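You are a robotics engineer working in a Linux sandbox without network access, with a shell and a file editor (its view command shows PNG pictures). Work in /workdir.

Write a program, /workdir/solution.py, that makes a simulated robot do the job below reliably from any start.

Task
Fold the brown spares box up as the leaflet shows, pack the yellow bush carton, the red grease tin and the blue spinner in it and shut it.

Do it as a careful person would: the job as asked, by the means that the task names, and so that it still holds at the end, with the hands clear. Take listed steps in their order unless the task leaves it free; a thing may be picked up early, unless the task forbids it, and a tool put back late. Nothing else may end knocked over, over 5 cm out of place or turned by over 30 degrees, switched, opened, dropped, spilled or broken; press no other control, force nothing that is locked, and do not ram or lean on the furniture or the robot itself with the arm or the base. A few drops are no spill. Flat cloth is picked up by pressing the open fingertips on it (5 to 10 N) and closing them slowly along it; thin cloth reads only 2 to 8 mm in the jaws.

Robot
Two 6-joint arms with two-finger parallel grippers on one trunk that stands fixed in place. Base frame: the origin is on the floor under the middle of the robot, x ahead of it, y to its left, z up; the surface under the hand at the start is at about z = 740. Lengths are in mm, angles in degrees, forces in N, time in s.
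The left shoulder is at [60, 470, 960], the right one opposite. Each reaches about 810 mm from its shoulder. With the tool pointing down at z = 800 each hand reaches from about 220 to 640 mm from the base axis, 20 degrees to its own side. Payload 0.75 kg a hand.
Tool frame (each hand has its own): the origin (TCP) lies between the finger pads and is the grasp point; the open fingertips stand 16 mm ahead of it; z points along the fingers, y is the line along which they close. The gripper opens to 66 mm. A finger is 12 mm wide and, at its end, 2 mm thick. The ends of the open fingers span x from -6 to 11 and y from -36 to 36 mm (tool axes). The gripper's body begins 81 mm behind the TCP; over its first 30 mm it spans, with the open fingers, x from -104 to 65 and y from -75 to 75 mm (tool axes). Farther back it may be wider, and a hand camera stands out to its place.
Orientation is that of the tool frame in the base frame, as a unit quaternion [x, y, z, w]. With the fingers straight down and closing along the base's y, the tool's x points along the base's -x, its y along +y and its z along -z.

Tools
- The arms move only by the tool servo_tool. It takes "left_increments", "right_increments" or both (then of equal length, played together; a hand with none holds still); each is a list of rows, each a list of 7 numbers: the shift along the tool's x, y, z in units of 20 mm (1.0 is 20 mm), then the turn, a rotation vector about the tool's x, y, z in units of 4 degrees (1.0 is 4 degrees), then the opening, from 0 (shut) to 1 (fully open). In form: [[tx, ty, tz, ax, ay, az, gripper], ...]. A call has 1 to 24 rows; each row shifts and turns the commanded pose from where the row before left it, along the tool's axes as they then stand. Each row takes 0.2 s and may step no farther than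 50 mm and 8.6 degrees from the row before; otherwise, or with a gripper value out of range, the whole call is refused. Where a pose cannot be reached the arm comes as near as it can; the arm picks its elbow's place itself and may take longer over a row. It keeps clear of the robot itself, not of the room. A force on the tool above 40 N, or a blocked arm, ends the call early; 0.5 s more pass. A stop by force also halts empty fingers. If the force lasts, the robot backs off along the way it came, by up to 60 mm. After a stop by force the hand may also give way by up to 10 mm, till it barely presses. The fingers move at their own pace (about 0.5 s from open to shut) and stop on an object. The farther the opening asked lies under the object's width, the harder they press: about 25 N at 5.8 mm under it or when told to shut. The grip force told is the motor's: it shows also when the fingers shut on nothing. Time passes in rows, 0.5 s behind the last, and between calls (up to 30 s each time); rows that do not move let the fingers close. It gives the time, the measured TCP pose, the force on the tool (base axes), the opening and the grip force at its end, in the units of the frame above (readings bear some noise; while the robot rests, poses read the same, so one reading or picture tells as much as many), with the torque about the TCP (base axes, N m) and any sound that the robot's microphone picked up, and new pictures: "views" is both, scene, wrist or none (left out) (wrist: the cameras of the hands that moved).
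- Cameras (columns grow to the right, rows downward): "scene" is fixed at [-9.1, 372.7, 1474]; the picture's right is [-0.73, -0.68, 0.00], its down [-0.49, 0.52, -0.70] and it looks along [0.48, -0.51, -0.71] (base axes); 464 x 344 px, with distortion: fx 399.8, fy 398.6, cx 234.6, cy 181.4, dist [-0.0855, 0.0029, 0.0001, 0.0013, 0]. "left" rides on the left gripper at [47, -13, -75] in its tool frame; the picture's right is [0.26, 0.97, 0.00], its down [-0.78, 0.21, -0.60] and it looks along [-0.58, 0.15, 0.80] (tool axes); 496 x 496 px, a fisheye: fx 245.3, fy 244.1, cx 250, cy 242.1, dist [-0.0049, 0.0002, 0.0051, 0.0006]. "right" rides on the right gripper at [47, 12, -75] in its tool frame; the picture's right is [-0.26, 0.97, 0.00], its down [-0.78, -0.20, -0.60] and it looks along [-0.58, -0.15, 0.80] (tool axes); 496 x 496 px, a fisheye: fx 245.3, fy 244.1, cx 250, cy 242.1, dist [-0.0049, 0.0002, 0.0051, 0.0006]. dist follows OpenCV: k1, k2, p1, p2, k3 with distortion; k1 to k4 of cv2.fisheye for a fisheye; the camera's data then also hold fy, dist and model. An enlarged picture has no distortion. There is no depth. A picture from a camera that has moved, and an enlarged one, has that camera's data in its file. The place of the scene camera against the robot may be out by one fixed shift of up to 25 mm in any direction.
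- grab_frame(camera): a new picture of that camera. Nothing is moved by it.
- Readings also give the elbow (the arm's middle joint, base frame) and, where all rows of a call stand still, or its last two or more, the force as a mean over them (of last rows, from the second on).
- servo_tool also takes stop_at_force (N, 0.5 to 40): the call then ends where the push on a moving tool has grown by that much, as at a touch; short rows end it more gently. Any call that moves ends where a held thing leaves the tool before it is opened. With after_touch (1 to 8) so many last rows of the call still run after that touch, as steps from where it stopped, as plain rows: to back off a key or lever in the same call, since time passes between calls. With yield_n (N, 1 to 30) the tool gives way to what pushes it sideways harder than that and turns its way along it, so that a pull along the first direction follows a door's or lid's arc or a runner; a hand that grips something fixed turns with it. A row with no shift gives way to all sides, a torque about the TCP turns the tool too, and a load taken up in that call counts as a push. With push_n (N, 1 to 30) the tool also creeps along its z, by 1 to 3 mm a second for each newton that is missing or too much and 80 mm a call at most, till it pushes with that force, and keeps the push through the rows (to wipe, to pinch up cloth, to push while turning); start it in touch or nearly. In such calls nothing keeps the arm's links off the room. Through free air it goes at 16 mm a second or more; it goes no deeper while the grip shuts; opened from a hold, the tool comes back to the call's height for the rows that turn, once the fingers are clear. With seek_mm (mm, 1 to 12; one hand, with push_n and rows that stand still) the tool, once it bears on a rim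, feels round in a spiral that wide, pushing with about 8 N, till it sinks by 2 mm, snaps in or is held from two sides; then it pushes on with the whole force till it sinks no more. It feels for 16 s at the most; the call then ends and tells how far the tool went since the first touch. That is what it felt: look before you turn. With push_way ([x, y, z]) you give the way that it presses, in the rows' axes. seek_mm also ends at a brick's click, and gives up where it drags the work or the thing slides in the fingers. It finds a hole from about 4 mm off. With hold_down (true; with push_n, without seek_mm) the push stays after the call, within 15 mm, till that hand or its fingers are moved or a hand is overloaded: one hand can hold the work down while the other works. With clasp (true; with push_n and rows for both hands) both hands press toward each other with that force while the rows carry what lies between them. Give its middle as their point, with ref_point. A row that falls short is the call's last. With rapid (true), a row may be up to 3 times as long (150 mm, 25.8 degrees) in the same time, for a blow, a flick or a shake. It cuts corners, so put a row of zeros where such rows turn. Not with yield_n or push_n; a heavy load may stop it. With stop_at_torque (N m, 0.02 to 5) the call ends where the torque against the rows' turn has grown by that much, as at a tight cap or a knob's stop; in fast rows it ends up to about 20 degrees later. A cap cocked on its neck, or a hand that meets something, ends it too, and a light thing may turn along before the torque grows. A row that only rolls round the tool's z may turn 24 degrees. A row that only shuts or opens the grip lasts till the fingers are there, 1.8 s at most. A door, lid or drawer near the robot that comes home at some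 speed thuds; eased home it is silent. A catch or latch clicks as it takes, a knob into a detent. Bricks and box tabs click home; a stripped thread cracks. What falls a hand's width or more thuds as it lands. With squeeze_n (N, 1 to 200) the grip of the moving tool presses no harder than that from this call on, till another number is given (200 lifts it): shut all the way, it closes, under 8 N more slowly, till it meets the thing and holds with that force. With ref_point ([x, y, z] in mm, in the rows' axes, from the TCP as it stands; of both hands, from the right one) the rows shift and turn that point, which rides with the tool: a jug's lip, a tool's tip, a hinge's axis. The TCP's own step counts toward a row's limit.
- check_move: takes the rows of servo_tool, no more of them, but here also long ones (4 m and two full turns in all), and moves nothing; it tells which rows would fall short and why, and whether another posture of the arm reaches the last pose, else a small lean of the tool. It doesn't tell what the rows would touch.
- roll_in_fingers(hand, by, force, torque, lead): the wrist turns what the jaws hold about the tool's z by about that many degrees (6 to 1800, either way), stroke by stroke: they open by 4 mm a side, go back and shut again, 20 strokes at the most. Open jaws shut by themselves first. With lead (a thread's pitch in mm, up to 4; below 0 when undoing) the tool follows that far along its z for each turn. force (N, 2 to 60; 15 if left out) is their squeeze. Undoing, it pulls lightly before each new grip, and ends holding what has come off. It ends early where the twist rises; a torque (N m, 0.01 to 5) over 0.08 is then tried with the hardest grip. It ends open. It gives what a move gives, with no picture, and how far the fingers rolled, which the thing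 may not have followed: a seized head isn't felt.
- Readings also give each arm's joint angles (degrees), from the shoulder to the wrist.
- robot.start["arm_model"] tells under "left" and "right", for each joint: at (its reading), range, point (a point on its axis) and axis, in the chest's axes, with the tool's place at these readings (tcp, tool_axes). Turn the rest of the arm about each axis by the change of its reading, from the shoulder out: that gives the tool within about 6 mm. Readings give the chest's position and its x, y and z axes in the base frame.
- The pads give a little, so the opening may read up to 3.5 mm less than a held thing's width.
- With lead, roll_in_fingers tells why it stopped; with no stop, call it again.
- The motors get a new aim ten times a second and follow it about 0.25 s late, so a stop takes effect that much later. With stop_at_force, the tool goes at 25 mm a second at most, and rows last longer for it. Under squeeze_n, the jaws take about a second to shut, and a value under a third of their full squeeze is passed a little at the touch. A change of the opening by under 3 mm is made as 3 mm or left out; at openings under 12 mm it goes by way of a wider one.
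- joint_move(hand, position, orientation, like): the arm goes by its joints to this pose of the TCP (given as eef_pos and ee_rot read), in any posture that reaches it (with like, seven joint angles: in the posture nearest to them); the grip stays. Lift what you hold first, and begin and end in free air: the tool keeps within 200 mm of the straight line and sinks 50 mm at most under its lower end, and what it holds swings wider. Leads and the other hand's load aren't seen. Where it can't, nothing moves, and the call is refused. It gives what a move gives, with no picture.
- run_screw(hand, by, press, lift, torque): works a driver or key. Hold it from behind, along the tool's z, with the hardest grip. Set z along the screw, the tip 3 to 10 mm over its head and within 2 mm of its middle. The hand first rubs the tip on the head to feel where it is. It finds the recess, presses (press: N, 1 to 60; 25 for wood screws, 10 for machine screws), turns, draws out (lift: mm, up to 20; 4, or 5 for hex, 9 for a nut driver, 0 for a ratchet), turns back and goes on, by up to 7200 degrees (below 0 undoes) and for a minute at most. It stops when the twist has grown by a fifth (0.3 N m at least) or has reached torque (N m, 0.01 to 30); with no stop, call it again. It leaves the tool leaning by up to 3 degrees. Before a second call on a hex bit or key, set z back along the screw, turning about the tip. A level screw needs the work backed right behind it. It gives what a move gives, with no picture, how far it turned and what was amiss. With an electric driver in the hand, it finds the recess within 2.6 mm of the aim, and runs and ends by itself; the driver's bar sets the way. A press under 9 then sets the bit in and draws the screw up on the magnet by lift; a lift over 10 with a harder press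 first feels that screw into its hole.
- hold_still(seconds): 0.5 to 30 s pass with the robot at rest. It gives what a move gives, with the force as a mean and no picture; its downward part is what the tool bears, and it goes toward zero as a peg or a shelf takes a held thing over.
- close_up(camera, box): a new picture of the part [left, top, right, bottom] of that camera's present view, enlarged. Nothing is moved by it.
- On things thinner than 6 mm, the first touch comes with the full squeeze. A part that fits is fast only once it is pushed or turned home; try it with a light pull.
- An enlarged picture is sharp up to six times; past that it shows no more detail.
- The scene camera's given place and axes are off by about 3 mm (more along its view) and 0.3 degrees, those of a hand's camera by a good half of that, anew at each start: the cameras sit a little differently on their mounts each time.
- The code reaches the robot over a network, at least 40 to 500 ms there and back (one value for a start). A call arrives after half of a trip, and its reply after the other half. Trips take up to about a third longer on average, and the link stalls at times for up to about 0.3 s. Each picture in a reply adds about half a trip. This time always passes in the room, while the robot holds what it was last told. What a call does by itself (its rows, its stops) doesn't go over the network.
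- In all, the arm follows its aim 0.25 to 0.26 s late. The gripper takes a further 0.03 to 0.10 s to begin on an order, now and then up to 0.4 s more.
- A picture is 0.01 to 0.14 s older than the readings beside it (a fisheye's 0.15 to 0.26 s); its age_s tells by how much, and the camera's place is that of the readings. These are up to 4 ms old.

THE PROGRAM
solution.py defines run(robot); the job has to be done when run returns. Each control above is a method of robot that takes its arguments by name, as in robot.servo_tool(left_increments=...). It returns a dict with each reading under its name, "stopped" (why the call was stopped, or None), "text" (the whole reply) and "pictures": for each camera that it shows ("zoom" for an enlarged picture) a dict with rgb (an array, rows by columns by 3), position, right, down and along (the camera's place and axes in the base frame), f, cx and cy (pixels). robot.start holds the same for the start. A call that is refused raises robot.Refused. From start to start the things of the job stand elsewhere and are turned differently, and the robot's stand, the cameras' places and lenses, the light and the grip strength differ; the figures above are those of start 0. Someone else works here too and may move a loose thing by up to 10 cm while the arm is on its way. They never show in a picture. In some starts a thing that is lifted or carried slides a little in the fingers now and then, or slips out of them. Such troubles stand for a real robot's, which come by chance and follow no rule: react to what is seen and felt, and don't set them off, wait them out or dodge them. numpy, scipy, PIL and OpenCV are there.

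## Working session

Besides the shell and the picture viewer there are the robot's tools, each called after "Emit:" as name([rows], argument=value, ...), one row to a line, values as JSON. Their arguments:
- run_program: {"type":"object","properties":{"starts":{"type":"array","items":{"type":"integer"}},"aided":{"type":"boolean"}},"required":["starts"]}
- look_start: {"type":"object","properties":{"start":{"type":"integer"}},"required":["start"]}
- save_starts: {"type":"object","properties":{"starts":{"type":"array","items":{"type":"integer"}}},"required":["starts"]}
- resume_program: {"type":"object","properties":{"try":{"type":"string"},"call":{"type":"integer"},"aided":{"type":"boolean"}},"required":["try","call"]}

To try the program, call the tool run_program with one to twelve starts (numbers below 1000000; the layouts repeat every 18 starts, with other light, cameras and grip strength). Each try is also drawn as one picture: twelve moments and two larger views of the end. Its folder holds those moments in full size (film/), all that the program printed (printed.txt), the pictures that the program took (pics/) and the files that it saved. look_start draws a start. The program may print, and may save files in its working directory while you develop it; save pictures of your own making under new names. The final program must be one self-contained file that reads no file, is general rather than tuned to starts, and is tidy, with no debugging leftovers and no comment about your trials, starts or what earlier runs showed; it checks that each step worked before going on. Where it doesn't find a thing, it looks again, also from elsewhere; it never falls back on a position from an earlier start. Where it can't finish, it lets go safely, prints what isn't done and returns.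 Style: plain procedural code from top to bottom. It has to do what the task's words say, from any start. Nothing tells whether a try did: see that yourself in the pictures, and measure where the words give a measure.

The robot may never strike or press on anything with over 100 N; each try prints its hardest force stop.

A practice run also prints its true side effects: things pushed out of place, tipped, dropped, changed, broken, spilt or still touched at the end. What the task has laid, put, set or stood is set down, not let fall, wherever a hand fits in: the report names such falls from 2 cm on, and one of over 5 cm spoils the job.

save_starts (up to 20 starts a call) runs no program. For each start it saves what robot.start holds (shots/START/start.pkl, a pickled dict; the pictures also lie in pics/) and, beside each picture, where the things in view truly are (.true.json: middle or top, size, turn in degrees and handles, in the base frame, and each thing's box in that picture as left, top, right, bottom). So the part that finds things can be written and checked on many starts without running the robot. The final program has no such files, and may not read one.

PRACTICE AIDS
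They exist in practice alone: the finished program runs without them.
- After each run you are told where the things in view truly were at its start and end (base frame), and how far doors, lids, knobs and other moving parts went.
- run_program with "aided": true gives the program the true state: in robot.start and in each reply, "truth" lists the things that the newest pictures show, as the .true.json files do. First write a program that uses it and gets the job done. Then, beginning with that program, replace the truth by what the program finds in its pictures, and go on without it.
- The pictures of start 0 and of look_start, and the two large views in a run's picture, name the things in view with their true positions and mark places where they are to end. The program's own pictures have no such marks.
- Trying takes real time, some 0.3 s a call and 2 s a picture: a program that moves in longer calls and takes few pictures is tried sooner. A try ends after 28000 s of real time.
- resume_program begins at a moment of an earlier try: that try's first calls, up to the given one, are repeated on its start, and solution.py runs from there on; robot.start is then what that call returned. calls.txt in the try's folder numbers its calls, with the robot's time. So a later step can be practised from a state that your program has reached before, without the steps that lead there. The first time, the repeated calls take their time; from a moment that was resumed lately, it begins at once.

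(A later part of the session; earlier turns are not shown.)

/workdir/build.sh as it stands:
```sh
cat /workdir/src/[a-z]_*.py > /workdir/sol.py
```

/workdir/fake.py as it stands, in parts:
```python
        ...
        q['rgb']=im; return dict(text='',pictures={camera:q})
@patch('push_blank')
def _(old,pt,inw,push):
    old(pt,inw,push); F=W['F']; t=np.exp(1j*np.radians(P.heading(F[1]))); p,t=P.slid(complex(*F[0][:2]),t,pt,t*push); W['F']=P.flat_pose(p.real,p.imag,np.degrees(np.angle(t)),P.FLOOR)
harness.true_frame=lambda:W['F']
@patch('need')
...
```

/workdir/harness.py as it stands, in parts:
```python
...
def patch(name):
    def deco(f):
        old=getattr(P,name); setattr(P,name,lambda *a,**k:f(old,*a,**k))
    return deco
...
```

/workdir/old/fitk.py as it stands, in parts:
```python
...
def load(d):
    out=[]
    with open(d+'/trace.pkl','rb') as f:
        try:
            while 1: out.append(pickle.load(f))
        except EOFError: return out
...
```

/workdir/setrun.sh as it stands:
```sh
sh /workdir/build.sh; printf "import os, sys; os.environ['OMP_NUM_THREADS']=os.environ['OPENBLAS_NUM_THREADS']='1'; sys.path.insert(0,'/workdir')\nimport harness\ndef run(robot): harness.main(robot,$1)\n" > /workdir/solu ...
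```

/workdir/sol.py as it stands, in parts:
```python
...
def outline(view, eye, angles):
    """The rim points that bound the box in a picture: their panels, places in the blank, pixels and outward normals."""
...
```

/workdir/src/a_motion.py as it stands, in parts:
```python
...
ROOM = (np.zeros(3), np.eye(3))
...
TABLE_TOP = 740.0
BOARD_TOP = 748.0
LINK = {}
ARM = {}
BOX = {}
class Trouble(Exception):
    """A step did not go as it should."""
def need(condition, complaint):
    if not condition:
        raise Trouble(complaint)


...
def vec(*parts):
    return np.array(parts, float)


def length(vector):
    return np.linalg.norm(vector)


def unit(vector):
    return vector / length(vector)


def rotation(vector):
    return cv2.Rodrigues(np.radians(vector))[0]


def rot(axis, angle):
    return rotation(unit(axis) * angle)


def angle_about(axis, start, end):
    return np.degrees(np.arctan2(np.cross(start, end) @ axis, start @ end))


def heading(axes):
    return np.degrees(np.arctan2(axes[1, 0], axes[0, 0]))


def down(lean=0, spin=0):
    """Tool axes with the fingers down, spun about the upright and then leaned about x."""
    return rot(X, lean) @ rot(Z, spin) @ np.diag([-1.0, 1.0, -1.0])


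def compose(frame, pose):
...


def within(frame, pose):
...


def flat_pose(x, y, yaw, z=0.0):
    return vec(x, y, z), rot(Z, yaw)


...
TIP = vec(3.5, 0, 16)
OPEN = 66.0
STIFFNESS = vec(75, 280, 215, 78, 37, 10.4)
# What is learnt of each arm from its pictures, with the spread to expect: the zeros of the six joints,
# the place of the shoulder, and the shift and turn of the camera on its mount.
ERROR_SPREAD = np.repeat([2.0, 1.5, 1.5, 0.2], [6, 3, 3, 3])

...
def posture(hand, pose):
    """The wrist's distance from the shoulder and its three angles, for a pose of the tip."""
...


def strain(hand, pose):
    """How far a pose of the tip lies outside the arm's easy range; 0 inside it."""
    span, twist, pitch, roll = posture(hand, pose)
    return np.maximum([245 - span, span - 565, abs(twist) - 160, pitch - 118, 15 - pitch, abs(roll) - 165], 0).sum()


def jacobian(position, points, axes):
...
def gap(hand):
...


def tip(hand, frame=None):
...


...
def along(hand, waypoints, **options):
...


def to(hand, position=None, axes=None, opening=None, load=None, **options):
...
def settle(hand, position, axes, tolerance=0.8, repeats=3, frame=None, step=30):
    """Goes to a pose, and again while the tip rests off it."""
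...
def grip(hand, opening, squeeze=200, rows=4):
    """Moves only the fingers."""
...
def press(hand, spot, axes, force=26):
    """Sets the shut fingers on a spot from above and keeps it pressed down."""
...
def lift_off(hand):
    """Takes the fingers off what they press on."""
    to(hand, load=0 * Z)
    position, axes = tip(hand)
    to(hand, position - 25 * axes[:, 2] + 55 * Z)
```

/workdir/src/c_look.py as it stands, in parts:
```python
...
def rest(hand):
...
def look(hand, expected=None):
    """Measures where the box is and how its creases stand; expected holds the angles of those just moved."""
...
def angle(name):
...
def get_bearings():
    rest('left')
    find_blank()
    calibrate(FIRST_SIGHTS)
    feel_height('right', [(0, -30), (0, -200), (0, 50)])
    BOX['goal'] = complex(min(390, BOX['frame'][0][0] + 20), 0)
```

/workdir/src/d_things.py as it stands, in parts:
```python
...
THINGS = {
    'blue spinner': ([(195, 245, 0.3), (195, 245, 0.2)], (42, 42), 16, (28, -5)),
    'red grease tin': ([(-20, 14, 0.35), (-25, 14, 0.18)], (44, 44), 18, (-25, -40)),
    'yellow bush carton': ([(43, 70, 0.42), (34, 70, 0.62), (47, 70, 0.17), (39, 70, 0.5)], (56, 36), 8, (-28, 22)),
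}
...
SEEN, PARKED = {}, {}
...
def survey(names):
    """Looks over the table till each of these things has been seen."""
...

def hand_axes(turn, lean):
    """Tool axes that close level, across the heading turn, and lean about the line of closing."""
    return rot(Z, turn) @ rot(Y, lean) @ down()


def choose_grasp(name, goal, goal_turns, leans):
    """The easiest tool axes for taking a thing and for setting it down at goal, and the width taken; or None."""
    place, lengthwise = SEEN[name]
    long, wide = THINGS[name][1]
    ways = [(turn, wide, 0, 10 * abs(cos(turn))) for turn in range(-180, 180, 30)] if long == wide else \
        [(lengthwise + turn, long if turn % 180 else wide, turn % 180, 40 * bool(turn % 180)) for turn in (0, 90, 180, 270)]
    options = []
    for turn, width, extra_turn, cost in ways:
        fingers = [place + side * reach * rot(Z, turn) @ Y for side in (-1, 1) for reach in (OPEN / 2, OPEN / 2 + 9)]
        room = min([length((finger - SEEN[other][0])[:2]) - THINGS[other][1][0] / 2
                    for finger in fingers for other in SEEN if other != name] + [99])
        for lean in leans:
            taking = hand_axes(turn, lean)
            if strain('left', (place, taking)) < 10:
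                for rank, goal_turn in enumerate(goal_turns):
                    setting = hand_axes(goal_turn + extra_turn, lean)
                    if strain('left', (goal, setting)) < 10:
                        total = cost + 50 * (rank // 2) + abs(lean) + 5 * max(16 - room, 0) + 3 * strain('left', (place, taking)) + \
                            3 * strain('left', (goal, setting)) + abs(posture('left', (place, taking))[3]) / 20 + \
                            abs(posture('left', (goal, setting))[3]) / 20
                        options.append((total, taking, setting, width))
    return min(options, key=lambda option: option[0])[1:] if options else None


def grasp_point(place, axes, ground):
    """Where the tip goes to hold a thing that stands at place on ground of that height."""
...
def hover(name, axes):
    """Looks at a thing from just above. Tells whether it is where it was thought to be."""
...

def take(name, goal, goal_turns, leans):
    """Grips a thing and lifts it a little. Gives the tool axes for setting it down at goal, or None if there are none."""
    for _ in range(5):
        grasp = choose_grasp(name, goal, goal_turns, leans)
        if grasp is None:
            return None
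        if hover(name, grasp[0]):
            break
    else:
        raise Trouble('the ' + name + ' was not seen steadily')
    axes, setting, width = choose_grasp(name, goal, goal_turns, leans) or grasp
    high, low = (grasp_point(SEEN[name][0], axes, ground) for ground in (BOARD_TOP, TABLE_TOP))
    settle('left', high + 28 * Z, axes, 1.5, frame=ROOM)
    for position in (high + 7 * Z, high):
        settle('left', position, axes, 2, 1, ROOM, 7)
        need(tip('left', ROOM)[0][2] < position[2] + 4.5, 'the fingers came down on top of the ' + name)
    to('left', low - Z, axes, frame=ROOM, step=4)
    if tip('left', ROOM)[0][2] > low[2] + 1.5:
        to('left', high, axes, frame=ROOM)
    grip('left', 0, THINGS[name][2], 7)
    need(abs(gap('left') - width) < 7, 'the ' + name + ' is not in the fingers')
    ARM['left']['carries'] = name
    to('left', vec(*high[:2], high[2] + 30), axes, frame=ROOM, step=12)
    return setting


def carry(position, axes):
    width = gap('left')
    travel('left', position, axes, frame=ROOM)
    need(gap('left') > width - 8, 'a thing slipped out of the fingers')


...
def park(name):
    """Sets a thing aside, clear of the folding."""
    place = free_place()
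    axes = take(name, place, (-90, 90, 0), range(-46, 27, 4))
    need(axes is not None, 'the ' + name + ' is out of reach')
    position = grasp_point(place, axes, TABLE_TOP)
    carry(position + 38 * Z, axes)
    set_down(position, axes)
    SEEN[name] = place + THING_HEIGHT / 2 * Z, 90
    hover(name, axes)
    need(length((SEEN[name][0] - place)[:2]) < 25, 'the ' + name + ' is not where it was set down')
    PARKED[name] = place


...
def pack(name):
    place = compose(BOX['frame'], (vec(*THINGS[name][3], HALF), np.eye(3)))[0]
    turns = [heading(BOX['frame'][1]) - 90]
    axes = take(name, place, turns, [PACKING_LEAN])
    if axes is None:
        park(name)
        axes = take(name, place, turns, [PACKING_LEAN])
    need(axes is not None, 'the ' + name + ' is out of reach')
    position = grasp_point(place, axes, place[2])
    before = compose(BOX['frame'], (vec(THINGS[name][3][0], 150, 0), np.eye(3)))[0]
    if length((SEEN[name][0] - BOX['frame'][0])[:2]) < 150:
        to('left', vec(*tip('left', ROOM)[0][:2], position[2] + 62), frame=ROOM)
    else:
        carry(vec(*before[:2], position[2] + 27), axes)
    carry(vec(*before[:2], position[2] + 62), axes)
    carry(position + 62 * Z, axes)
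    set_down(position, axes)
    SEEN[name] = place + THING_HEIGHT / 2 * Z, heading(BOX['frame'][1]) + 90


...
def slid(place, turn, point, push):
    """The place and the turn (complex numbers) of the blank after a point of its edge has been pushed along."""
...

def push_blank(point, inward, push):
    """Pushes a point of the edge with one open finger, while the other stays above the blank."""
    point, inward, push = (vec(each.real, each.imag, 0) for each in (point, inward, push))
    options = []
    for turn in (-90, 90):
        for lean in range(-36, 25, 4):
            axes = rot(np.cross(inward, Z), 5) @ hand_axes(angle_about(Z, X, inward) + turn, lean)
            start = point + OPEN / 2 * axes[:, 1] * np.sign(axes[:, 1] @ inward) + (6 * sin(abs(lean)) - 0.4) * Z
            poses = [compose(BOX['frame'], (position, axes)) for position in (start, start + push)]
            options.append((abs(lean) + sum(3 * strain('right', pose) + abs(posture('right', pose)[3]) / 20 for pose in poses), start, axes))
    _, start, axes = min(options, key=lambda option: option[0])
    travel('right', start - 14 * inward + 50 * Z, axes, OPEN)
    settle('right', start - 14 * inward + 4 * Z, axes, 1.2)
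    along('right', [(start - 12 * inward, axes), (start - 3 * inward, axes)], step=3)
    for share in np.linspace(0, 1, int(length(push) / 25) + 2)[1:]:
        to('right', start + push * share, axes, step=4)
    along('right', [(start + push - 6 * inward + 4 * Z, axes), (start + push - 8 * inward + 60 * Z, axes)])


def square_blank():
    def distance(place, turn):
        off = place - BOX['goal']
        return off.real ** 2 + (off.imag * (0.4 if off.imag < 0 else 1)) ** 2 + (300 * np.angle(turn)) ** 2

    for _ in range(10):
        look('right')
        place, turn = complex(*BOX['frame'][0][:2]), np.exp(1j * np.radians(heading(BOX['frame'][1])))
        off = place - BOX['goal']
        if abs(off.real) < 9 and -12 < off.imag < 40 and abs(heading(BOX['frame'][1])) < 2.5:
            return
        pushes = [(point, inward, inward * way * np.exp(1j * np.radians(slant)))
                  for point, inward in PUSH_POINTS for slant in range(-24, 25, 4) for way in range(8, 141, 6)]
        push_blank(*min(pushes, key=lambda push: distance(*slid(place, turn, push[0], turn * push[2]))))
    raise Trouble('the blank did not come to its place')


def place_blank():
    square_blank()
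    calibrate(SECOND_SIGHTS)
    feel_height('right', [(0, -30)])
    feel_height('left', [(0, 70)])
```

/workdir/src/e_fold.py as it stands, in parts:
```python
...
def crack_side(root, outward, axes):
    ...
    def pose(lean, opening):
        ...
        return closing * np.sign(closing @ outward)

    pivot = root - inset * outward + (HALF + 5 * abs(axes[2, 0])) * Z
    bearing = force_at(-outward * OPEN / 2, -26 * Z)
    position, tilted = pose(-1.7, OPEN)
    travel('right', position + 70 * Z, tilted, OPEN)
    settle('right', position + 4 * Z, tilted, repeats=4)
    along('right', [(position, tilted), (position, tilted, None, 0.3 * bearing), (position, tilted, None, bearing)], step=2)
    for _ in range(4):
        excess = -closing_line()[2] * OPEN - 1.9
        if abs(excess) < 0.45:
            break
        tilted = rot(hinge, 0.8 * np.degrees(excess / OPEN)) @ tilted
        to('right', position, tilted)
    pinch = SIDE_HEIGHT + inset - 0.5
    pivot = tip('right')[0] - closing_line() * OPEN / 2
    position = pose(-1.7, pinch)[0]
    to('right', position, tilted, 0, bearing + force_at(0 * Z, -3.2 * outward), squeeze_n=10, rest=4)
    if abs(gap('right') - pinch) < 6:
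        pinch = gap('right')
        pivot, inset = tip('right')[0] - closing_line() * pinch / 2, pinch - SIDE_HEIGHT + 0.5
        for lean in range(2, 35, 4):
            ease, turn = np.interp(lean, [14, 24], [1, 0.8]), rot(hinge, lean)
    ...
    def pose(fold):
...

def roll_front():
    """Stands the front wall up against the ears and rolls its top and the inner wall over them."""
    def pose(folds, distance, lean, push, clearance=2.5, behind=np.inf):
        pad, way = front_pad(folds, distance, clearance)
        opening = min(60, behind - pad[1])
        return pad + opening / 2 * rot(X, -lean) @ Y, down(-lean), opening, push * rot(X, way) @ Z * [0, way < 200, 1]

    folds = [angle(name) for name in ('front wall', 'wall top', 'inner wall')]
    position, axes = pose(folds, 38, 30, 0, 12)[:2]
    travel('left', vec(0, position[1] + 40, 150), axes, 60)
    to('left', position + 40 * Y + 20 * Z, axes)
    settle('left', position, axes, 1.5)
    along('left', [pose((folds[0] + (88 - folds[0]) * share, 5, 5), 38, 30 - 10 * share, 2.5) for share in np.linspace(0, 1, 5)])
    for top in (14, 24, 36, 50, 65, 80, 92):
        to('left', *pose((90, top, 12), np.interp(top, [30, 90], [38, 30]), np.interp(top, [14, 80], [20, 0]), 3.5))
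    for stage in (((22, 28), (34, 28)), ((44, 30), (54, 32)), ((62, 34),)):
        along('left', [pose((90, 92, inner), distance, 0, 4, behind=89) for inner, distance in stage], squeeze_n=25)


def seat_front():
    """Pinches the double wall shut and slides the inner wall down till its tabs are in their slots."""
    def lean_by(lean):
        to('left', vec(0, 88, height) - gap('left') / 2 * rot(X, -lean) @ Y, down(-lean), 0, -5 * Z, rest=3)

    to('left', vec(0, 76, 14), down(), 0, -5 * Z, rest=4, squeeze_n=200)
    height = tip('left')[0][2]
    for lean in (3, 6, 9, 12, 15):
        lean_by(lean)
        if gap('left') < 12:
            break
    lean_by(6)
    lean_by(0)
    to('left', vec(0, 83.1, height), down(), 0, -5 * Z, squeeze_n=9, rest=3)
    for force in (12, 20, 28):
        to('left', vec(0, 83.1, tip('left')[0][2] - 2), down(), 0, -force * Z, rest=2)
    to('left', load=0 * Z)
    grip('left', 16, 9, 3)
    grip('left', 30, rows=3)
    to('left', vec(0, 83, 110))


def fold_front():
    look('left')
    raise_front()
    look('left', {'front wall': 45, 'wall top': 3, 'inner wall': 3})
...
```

```bash
cd /workdir; python3 - <<'E'
s=open('src/a_motion.py').read()
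s=s.replace('''OPEN = 66.0
''','''OPEN = 66.0
HAND_CORNERS = np.array([(x, y, -97) for x in (-33, 27) for y in (-75, 75)] + [(62, 0, -86), (-115, 0, -100)], float)
# the front and the top of the robot's own platform, with a margin
PLATFORM = (192, 868)
''')
s=s.replace('''    span, twist, pitch, roll = posture(hand, pose)
    return np.maximum([245 - span, span - 565, abs(twist) - 160, pitch - 118, 15 - pitch, abs(roll) - 165], 0).sum()''','''    span, twist, pitch, roll = posture(hand, pose)
    corners = pose[0] + HAND_CORNERS @ pose[1].T
    return np.maximum([245 - span, span - 565, abs(twist) - 160, pitch - 118, 15 - pitch, abs(roll) - 165,
                       BOARD_TOP + 15 - corners[:, 2].min(), (PLATFORM - corners[:, ::2]).min(1).max()], 0).sum()''')
s=s.replace('''    """Takes the fingers off what they press on."""
    to(hand, load=0 * Z)
    position, axes = tip(hand)
    to(hand, position - 25 * axes[:, 2] + 55 * Z)
''','''    """Takes the fingers off what they press on."""
    if ARM[hand]['load'].any():
        to(hand, load=0 * Z)
        position, axes = tip(hand)
        to(hand, position - 25 * axes[:, 2] + 55 * Z)


def hand_axes(turn, lean):
    """Tool axes that close level, across the heading turn, and lean about the line of closing."""
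    return rot(Z, turn) @ rot(Y, lean) @ down()


def shove(start, push):
    """Slides the right hand's shut fingers over the board. Tells whether they got all the way."""
    def trouble(axes):
        return sum(strain('right', compose(BOX['frame'], (position, axes))) for position in (start, start + push))

    leans = [vec(x, y, 0) for x in range(-42, 43, 6) for y in range(-42, 43, 6) if np.hypot(x, y) < 45]
    upright = hand_axes(angle_about(Z, X, push) + 180, 0)
    axes = rotation(min(leans, key=lambda lean: length(lean) + 3 * trouble(rotation(lean) @ upright))) @ upright
    if trouble(axes) > 25:
        return False
    press('right', start, axes, 7)
    start = vec(*start[:2], tip('right')[0][2])
    ways = np.r_[8, 16, np.linspace(16, length(push), int(length(push) / 25) + 2)[1:]]
    for way in ways:
        to('right', start + unit(push) * way, axes, load=-4 * Z, step=5)
        lag = way - (tip('right')[0] - start) @ unit(push)
        if lag > 10:
            break
    position = tip('right')[0] - 6 * unit(push)
    along('right', [(position + 4 * Z, axes, 0, 0 * Z), (position + 70 * Z,)])
    return lag <= 10
''')
open('src/a_motion.py','w').write(s)

s=open('src/d_things.py').read()
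i=s.index('def hand_axes'); j=s.index('def choose_grasp'); s=s[:i]+s[j:]
i=s.index('def take('); j=s.index('def carry')
s=s[:i]+'''def close_on(name, axes, width):
    """Lowers the open fingers round a thing and grips it. Tells whether they hold it; if not, they let go and rise."""
    high, low = (grasp_point(SEEN[name][0], axes, ground) for ground in (BOARD_TOP, TABLE_TOP))
    settle('left', high + 28 * Z, axes, 1.5, frame=ROOM)
    for position in (high + 14 * Z, high + 7 * Z, high):
        settle('left', position, axes, 2, 1, ROOM, 7)
        if tip('left', ROOM)[0][2] > position[2] + 4.5:
            break
    else:
        to('left', low - Z, axes, frame=ROOM, step=4)
        if tip('left', ROOM)[0][2] > low[2] + 1.5:
            to('left', high, axes, frame=ROOM)
        grip('left', 0, THINGS[name][2], 7)
        if abs(gap('left') - width) < 7:
            ARM['left']['carries'] = name
            to('left', high + 30 * Z, axes, frame=ROOM, step=12)
            return True
        grip('left', OPEN)
    to('left', high + 45 * Z, axes, frame=ROOM)
    return False


def take(name, goal, goal_turns, leans):
    """Grips a thing and lifts it a little. Gives the tool axes for setting it down at goal, or None if there are none."""
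    for _ in range(9):
        grasp = choose_grasp(name, goal, goal_turns, leans)
        if grasp is None:
            return None
        if hover(name, grasp[0]):
            finer = choose_grasp(name, goal, goal_turns, leans)
            axes, setting, width = finer if finer and np.trace(finer[0].T @ grasp[0]) > 2.95 else grasp
            if close_on(name, axes, width):
                return setting
    raise Trouble('the ' + name + ' could not be picked up')


def nudge(name):
    """The right hand pushes a thing toward the left one."""
    rest('left')
    place = within(BOX['frame'], (SEEN[name][0], np.eye(3)))[0]
    ways = [BOX['frame'][1].T @ rot(Z, turn) @ Y for turn in (35, 15, 0)]
    pushed = any(shove(vec(*(place - 46 * way)[:2], -HALF), 85 * way) for way in ways)
    rest('right')
    need(pushed, 'the ' + name + ' is out of reach')
    survey([name])


'''+s[j:]
s=s.replace('''    axes = take(name, place, (-90, 90, 0), range(-46, 27, 4))
    need(axes is not None, 'the ' + name + ' is out of reach')
''','''    for _ in range(4):
        axes = take(name, place, (-90, 90, 0), range(-46, 27, 4))
        if axes is not None:
            break
        nudge(name)
    need(axes is not None, 'the ' + name + ' is out of reach')
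''')
s=s.replace("position[2] + 62","position[2] + 64").replace("position + 62 * Z","position + 64 * Z")
i=s.index('def push_blank'); j=s.index('def place_blank')
s=s[:i]+'''def square_blank():
    """Pushes the blank by its edges, each time where a push gains most, till it lies square at its place."""
    def distance(place, turn):
        off = place - BOX['goal']
        return off.real ** 2 + (off.imag * (0.4 if off.imag < 0 else 1)) ** 2 + (300 * np.angle(turn)) ** 2

    points = list(PUSH_POINTS)
    for _ in range(14):
        look('right')
        place, turn = complex(*BOX['frame'][0][:2]), np.exp(1j * np.radians(heading(BOX['frame'][1])))
        off = place - BOX['goal']
        if -6 < off.real < 10 and -12 < off.imag < 40 and abs(heading(BOX['frame'][1])) < 2.5:
            return
        pushes = [(point, inward, inward * way * np.exp(1j * np.radians(slant)))
                  for point, inward in points or PUSH_POINTS for slant in range(-24, 25, 4) for way in range(8, 141, 6)]
        point, inward, push = min(pushes, key=lambda push: distance(*slid(place, turn, push[0], turn * push[2])))
        way = unit(vec(push.real, push.imag, 0))
        if not shove(vec(point.real, point.imag, -HALF) - 18 * way, (abs(push) + 11) * way):
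            points = [each for each in points if each[0] != point]
    raise Trouble('the blank did not come to its place')


'''+s[j:]
open('src/d_things.py','w').write(s)

s=open('src/c_look.py').read()
s=s.replace("complex(min(390, BOX['frame'][0][0] + 20), 0)","complex(min(388, BOX['frame'][0][0] + 26), 0)")
open('src/c_look.py','w').write(s)

s=open('src/e_fold.py').read()
s=s.replace('''    for force in (12, 20, 28):
        to('left', vec(0, 83.1, tip('left')[0][2] - 2), down(), 0, -force * Z, rest=2)
''','''    for force in (12, 19):
        if LINK['clicks'] < 2:
            to('left', vec(0, 83.1, tip('left')[0][2] - 1), down(), 0, -force * Z, rest=2)
''')
s=s.replace('''    to('left', vec(0, 83, 110))
''','''    to('left', vec(0, 83, 110))
    for x, force in ((0, 22), (-45, 26), (45, 26)):
        if LINK['clicks'] < 2:
            press('left', vec(x, 82, 54), down(0, -90), force)
            lift_off('left')
''')
s=s.replace('''    roll_front()
    seat_front()
''','''    LINK['clicks'] = 0
    roll_front()
    seat_front()
    need(LINK['clicks'] >= 2, 'the tabs of the inner wall did not click into their slots')
''')
open('src/e_fold.py','w').write(s)
s=open('fake.py').read()
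i=s.index("@patch('push_blank')"); j=s.index("harness.true_frame")
s=s[:i]+'''@patch('shove')
def _(old,st,push):
    ok=old(st,push); F=W['F']; t=np.exp(1j*np.radians(P.heading(F[1]))); u=P.unit(push); log('## shove',st,push,ok,P.tip('right')[1][:,2])
    if ok: p,t=P.slid(complex(*F[0][:2]),t,complex(*(st+18*u)[:2]),t*complex(*(push-11*u)[:2])); W['F']=P.flat_pose(p.real,p.imag,np.degrees(np.angle(t)),P.FLOOR)
    return ok
'''+s[j:]
open('fake.py','w').write(s)
E
sh setrun.sh "use='truth',strict=True"; for k in 10 2 0; do python3 fake.py $k $([ $k = 10 ] && echo 99 || echo 2); grep -E 'EXC|need|PRINT|shove|!!' /tmp/f/000_start0/log.txt | sed -E 's/ +/ /g' | cut -c1-150 | uniq; done
```

```text
The box is folded, packed and shut.
121 square_blank>shove>press>travel r [ -0. -361. 85.] e [-0. 0. 0.] Fz 0 g 3 | box0,0,-0 
122 square_blank>shove>press r [ -0. -361. 24.] e [-0. 0. 0.] Fz 0 g 3 | box0,0,-0 
123 square_blank>shove>press>settle r [ 0. -361. 5.] e [0. 0. 0.] Fz 0 g 3 | box0,0,-0 
124 square_blank>shove>press r [ 0. -361. -1.] e [0. 0. 0.] Fz 0 g 3 | box0,0,-0 
125 square_blank>shove>press r [ 0. -361. -1.] e [0. 0. 0.] Fz 0 g 3 | box0,0,-0 
126 square_blank>shove r [ 0. -353. -1.] e [0. 0. 0.] Fz 0 g 3 | box0,0,-0 
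127 square_blank>shove r [ 0. -345. -1.] e [0. 0. 0.] Fz 0 g 3 | box0,0,-0 
128 square_blank>shove r [ 0. -325. -1.] e [0. 0. 0.] Fz 0 g 3 | box0,0,-0 
129 square_blank>shove r [ -0. -305. -1.] e [-0. 0. 0.] Fz 0 g 3 | box0,0,-0 
130 square_blank>shove r [ -0. -286. -1.] e [-0. 0. 0.] Fz 0 g 3 | box0,0,-0 
131 square_blank>shove r [ -0. -266. -1.] e [-0. 0. 0.] Fz 0 g 3 | box0,0,-0 
132 square_blank>shove r [ -0. -246. -1.] e [-0. 0. 0.] Fz 0 g 3 | box0,0,-0 
133 square_blank>shove r [ -0. -252. 69.] e [-0. 0. 0.] Fz 0 g 3 | box0,0,-0 
## shove [ -0. -361. -1.5] [ 0. 115. 0.] True [-0. 0. -1.]
138 square_blank>shove>press>travel r [-150. -69. 85.] e [0. 0. 0.] Fz 0 g 3 | box0,0,-0 
139 square_blank>shove>press r [-150. -69. 25.] e [0. 0. 0.] Fz 0 g 3 | box0,0,-0 
140 square_blank>shove>press>settle r [-150. -69. 6.] e [0. 0. 0.] Fz 0 g 3 | box0,0,-0 
141 square_blank>shove>press r [-150. -69. 0.] e [0. 0. 0.] Fz 0 g 3 | box0,0,-0 
142 square_blank>shove>press r [-150. -69. 0.] e [0. 0. 0.] Fz 0 g 3 | box0,0,-0 
143 square_blank>shove r [-142. -69. 0.] e [0. 0. 0.] Fz 0 g 3 | box0,0,-0 
144 square_blank>shove r [-134. -70. 0.] e [0. 0. 0.] Fz 0 g 3 | box0,0,-0 
145 square_blank>shove r [-124. -71. 0.] e [0. 0. 0.] Fz 0 g 3 | box0,0,-0 
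146 square_blank>shove r [-113. -71. 0.] e [0. 0. 0.] Fz 0 g 3 | box0,0,-0 
147 square_blank>shove r [-119. -71. 70.] e [0. 0. 0.] Fz 0 g 3 | box0,0,-0 
## shove [-150.3 -68.7 -1.5] [36.9 -2.6 0. ] True [-0.3 0. -1. ]
 !! right fold_side>sweep_side>settle plat=183
 !! right fold_side>sweep_side plat=186
 !! right fold_side>sweep_side plat=190
## need fold_front the tabs of the inner wall did not click into their slots
 !! right fold_wing>settle Lmin=224
 !! right fold_wing Lmin=221
 !! right fold_wing Lmin=220
## PRINT The box is folded, packed and shut.
121 square_blank>shove>press>travel r [ 147. -127. 85.] e [ 0. -0. 0.] Fz 0 g 3 | box0,0,-0 
122 square_blank>shove>press r [ 147. -127. 24.] e [ 0. -0. 0.] Fz 0 g 3 | box0,0,-0 
123 square_blank>shove>press>settle r [ 147. -127. 5.] e [ 0. -0. -0.] Fz 0 g 3 | box0,0,-0 
124 square_blank>shove>press r [ 147. -127. -1.] e [ 0. -0. -0.] Fz 0 g 3 | box0,0,-0 
125 square_blank>shove>press r [ 147. -127. -1.] e [ 0. -0. -0.] Fz 0 g 3 | box0,0,-0 
126 square_blank>shove r [ 140. -124. -1.] e [ 0. -0. -0.] Fz 0 g 3 | box0,0,-0 
127 square_blank>shove r [ 133. -121. -1.] e [ 0. -0. -0.] Fz 0 g 3 | box0,0,-0 
128 square_blank>shove r [ 115. -113. -1.] e [ 0. -0. -0.] Fz 0 g 3 | box0,0,-0 
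129 square_blank>shove r [ 97. -105. -1.] e [ 0. -0. -0.] Fz 0 g 3 | box0,0,-0 
130 square_blank>shove r [ 79. -97. -1.] e [ 0. -0. -0.] Fz 0 g 3 | box0,0,-0 
131 square_blank>shove r [ 61. -89. -1.] e [ 0. -0. -0.] Fz 0 g 3 | box0,0,-0 
132 square_blank>shove r [ 44. -81. -1.] e [ 0. -0. -0.] Fz 0 g 3 | box0,0,-0 
133 square_blank>shove r [ 26. -73. -1.] e [ 0. -0. -0.] Fz 0 g 3 | box0,0,-0 
134 square_blank>shove r [ 31. -76. 69.] e [ 0. 0. -0.] Fz 0 g 3 | box0,0,-0 
## shove [ 147.2 -127.3 -1.5] [-121.5 54.1 0. ] True [ 0.1 0. -1. ]
138 square_blank>shove>press>travel r [ 1. -361. 85.] e [ 0. -0. -0.] Fz 0 g 3 | box0,0,-0 
139 square_blank>shove>press r [ 1. -361. 23.] e [ 0. -0. -0.] Fz 0 g 3 | box0,0,-0 
140 square_blank>shove>press>settle r [ 1. -361. 4.] e [ 0. -0. -0.] Fz 0 g 3 | box0,0,-0 
141 square_blank>shove>press r [ 1. -361. -2.] e [ 0. -0. -0.] Fz 0 g 3 | box0,0,-0 
142 square_blank>shove>press r [ 1. -361. -2.] e [ 0. -0. -0.] Fz 0 g 3 | box0,0,-0 
143 square_blank>shove r [ 1. -353. -2.] e [ 0. -0. -0.] Fz 0 g 3 | box0,0,-0 
144 square_blank>shove r [ 0. -345. -2.] e [ 0. -0. -0.] Fz 0 g 3 | box0,0,-0 
145 square_blank>shove r [ -1. -326. -2.] e [ 0. -0. -0.] Fz 0 g 3 | box0,0,-0 
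146 square_blank>shove r [ -3. -307. -2.] e [ 0. -0. -0.] Fz 0 g 3 | box0,0,-0 
147 square_blank>shove r [ -4. -287. -2.] e [ 0. -0. -0.] Fz 0 g 3 | box0,0,-0 
148 square_blank>shove r [ -5. -268. -2.] e [ 0. -0. -0.] Fz 0 g 3 | box0,0,-0 
149 square_blank>shove r [ -7. -249. -2.] e [ 0. -0. -0.] Fz 0 g 3 | box0,0,-0 
150 square_blank>shove r [ -8. -230. -2.] e [ 0. -0. -0.] Fz 0 g 3 | box0,0,-0 
151 square_blank>shove r [ -9. -210. -2.] e [ 0. -0. -0.] Fz 0 g 3 | box0,0,-0 
152 square_blank>shove r [ -9. -216. 68.] e [ 0. -0. -0.] Fz 0 g 3 | box0,0,-0 
## shove [ 1.3 -361. -1.5] [-10.5 150.6 0. ] True [ 0. -0. -1.]
156 square_blank>shove>press>travel r [ 1. -361. 85.] e [ 0. -0. -0.] Fz 0 g 3 | box0,0,-0 
157 square_blank>shove>press r [ 1. -361. 23.] e [ 0. -0. -0.] Fz 0 g 3 | box0,0,-0 
158 square_blank>shove>press>settle r [ 1. -361. 4.] e [ 0. -0. -0.] Fz 0 g 3 | box0,0,-0 
159 square_blank>shove>press r [ 1. -361. -2.] e [ 0. -0. -0.] Fz 0 g 3 | box0,0,-0 
160 square_blank>shove>press r [ 1. -361. -2.] e [ 0. -0. -0.] Fz 0 g 3 | box0,0,-0 
161 square_blank>shove r [ 1. -353. -2.] e [ 0. -0. -0.] Fz 0 g 3 | box0,0,-0 
162 square_blank>shove r [ 0. -345. -2.] e [ 0. -0. -0.] Fz 0 g 3 | box0,0,-0 
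163 square_blank>shove r [ -1. -326. -2.] e [ 0. -0. -0.] Fz 0 g 3 | box0,0,-0 
164 square_blank>shove r [ -2. -308. -2.] e [ 0. -0. -0.] Fz 0 g 3 | box0,0,-0 
165 square_blank>shove r [ -4. -289. -2.] e [ 0. -0. -0.] Fz 0 g 3 | box0,0,-0 
166 square_blank>shove r [ -5. -270. -2.] e [ 0. -0. -0.] Fz 0 g 3 | box0,0,-0 
167 square_blank>shove r [ -5. -276. 68.] e [ 0. -0. -0.] Fz 0 g 3 | box0,0,-0 
## shove [ 1.3 -361. -1.5] [-6.3 90.8 0. ] True [ 0. -0. -1.]
172 square_blank>shove>press>travel r [-150. -66. 85.] e [ 0. 0. -0.] Fz 0 g 3 | box0,0,-0 
173 square_blank>shove>press r [-150. -66. 25.] e [ 0. 0. -0.] Fz 0 g 3 | box0,0,-0 
174 square_blank>shove>press>settle r [-150. -66. 6.] e [ 0. 0. -0.] Fz 0 g 3 | box0,0,-0 
175 square_blank>shove>press r [-150. -66. -0.] e [ 0. 0. -0.] Fz 0 g 3 | box0,0,-0 
176 square_blank>shove>press r [-150. -66. -0.] e [ 0. 0. -0.] Fz 0 g 3 | box0,0,-0 
177 square_blank>shove r [-142. -68. -0.] e [ 0. 0. -0.] Fz 0 g 3 | box0,0,-0 
178 square_blank>shove r [-134. -70. -0.] e [ 0. 0. -0.] Fz 0 g 3 | box0,0,-0 
179 square_blank>shove r [-127. -71. -0.] e [ 0. 0. -0.] Fz 0 g 3 | box0,0,-0 
180 square_blank>shove r [-120. -73. -0.] e [ 0. 0. -0.] Fz 0 g 3 | box0,0,-0 
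181 square_blank>shove r [-125. -71. 70.] e [ 0. 0. -0.] Fz 0 g 3 | box0,0,-0 
## shove [-149.9 -66.3 -1.5] [30.3 -6.4 0. ] True [-0.2 0. -1. ]
## EXC SystemError('last') ['run:1574']
121 square_blank>shove>press>travel r [149. -77. 85.] e [0. 0. 0.] Fz 0 g 3 | box0,0,0 
122 square_blank>shove>press r [149. -77. 24.] e [0. 0. 0.] Fz 0 g 3 | box0,0,0 
123 square_blank>shove>press>settle r [149. -77. 5.] e [0. 0. 0.] Fz 0 g 3 | box0,0,0 
124 square_blank>shove>press r [149. -77. -1.] e [0. 0. 0.] Fz 0 g 3 | box0,0,0 
125 square_blank>shove>press r [149. -77. -1.] e [0. 0. 0.] Fz 0 g 3 | box0,0,0 
126 square_blank>shove r [141. -74. -1.] e [0. 0. 0.] Fz 0 g 3 | box0,0,0 
127 square_blank>shove r [134. -71. -1.] e [0. 0. 0.] Fz 0 g 3 | box0,0,0 
128 square_blank>shove r [116. -63. -1.] e [0. 0. 0.] Fz 0 g 3 | box0,0,0 
129 square_blank>shove r [ 98. -55. -1.] e [0. 0. 0.] Fz 0 g 3 | box0,0,0 
130 square_blank>shove r [ 80. -47. -1.] e [0. 0. 0.] Fz 0 g 3 | box0,0,0 
131 square_blank>shove r [ 62. -39. -1.] e [0. 0. 0.] Fz 0 g 3 | box0,0,0 
132 square_blank>shove r [ 44. -31. -1.] e [0. 0. 0.] Fz 0 g 3 | box0,0,0 
133 square_blank>shove r [ 49. -33. 69.] e [0. 0. 0.] Fz 0 g 3 | box0,0,0 
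## shove [148.7 -77.3 -1.5] [-105.1 46.8 0. ] True [ 0.2 -0. -1. ]
137 square_blank>shove>press>travel r [ 0. -361. 85.] e [ 0. -0. 0.] Fz 0 g 3 | box0,0,0 
138 square_blank>shove>press r [ 0. -361. 24.] e [ 0. -0. 0.] Fz 0 g 3 | box0,0,0 
139 square_blank>shove>press>settle r [ 0. -361. 5.] e [ 0. -0. 0.] Fz 0 g 3 | box0,0,0 
140 square_blank>shove>press r [ 0. -361. -1.] e [ 0. -0. 0.] Fz 0 g 3 | box0,0,0 
141 square_blank>shove>press r [ 0. -361. -1.] e [ 0. -0. 0.] Fz 0 g 3 | box0,0,0 
142 square_blank>shove r [ 0. -353. -1.] e [ 0. -0. 0.] Fz 0 g 3 | box0,0,0 
143 square_blank>shove r [ 0. -345. -1.] e [ 0. -0. 0.] Fz 0 g 3 | box0,0,0 
144 square_blank>shove r [ 0. -324. -1.] e [ 0. -0. 0.] Fz 0 g 3 | box0,0,0 
145 square_blank>shove r [ 0. -303. -1.] e [ 0. -0. 0.] Fz 0 g 3 | box0,0,0 
146 square_blank>shove r [ 0. -282. -1.] e [ 0. -0. 0.] Fz 0 g 3 | box0,0,0 
147 square_blank>shove r [ 0. -261. -1.] e [ 0. -0. 0.] Fz 0 g 3 | box0,0,0 
148 square_blank>shove r [ 0. -240. -1.] e [ 0. -0. 0.] Fz 0 g 3 | box0,0,0 
149 square_blank>shove r [ 0. -246. 69.] e [ 0. -0. 0.] Fz 0 g 3 | box0,0,0 
## shove [ -0. -361. -1.5] [ 0. 121. 0.] True [-0. 0. -1.]
## EXC SystemError('last') ['run:1574']
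```

```bash
cd /workdir; python3 - <<'E'
s=open('src/a_motion.py').read()
s=s.replace('''    ways = np.r_[8, 16, np.linspace(16, length(push), int(length(push) / 25) + 2)[1:]]
    for way in ways:
''','''    for way in np.linspace(0, length(push), int(length(push) / 11) + 2)[1:]:
''')
open('src/a_motion.py','w').write(s)
E
sh build.sh; cat > tv4.py <<'E'
"""tv4.py RUN_startS [ids]: the views of look() with the true outline"""
import sys,glob,pickle; from sol import *
from PIL import Image
ims=[]; r=sys.argv[1]
for f in sorted(glob.glob(f'runs/{r}/expect_*.pkl')):
    e=pickle.load(open(f,'rb')); d=pickle.load(open(f.replace('expect_','view_'),'rb')); v=d['view']; v['clear']=np.float32(v['clear'])
    if (v['id'] not in map(int,sys.argv[2:])) if sys.argv[2:] else not e: continue
    A={**d['angles'],**d['true']}; im=v['rgb'].copy(); im[v['clear']==0]=im[v['clear']==0]*.6
    for p in outline(v,within(d['own'],v['eye']),A)[2]: im[int(p[1]+.5),int(p[0]+.5)]=(0,255,0)
    cv2.putText(im,f"{v['id']} "+' '.join(f'{k[:9]}={A[k]:.0f}' for k in e),(5,14),0,.42,(255,255,255),1); ims.append(im[:330,30:470])
ims+=[ims[0]*0]*(-len(ims)%4)
Image.fromarray(np.vstack([np.hstack(ims[i:i+4]) for i in range(0,len(ims),4)])).save('v.png')
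E
python3 tv4.py 089_start14
```

```text
(no output)
```

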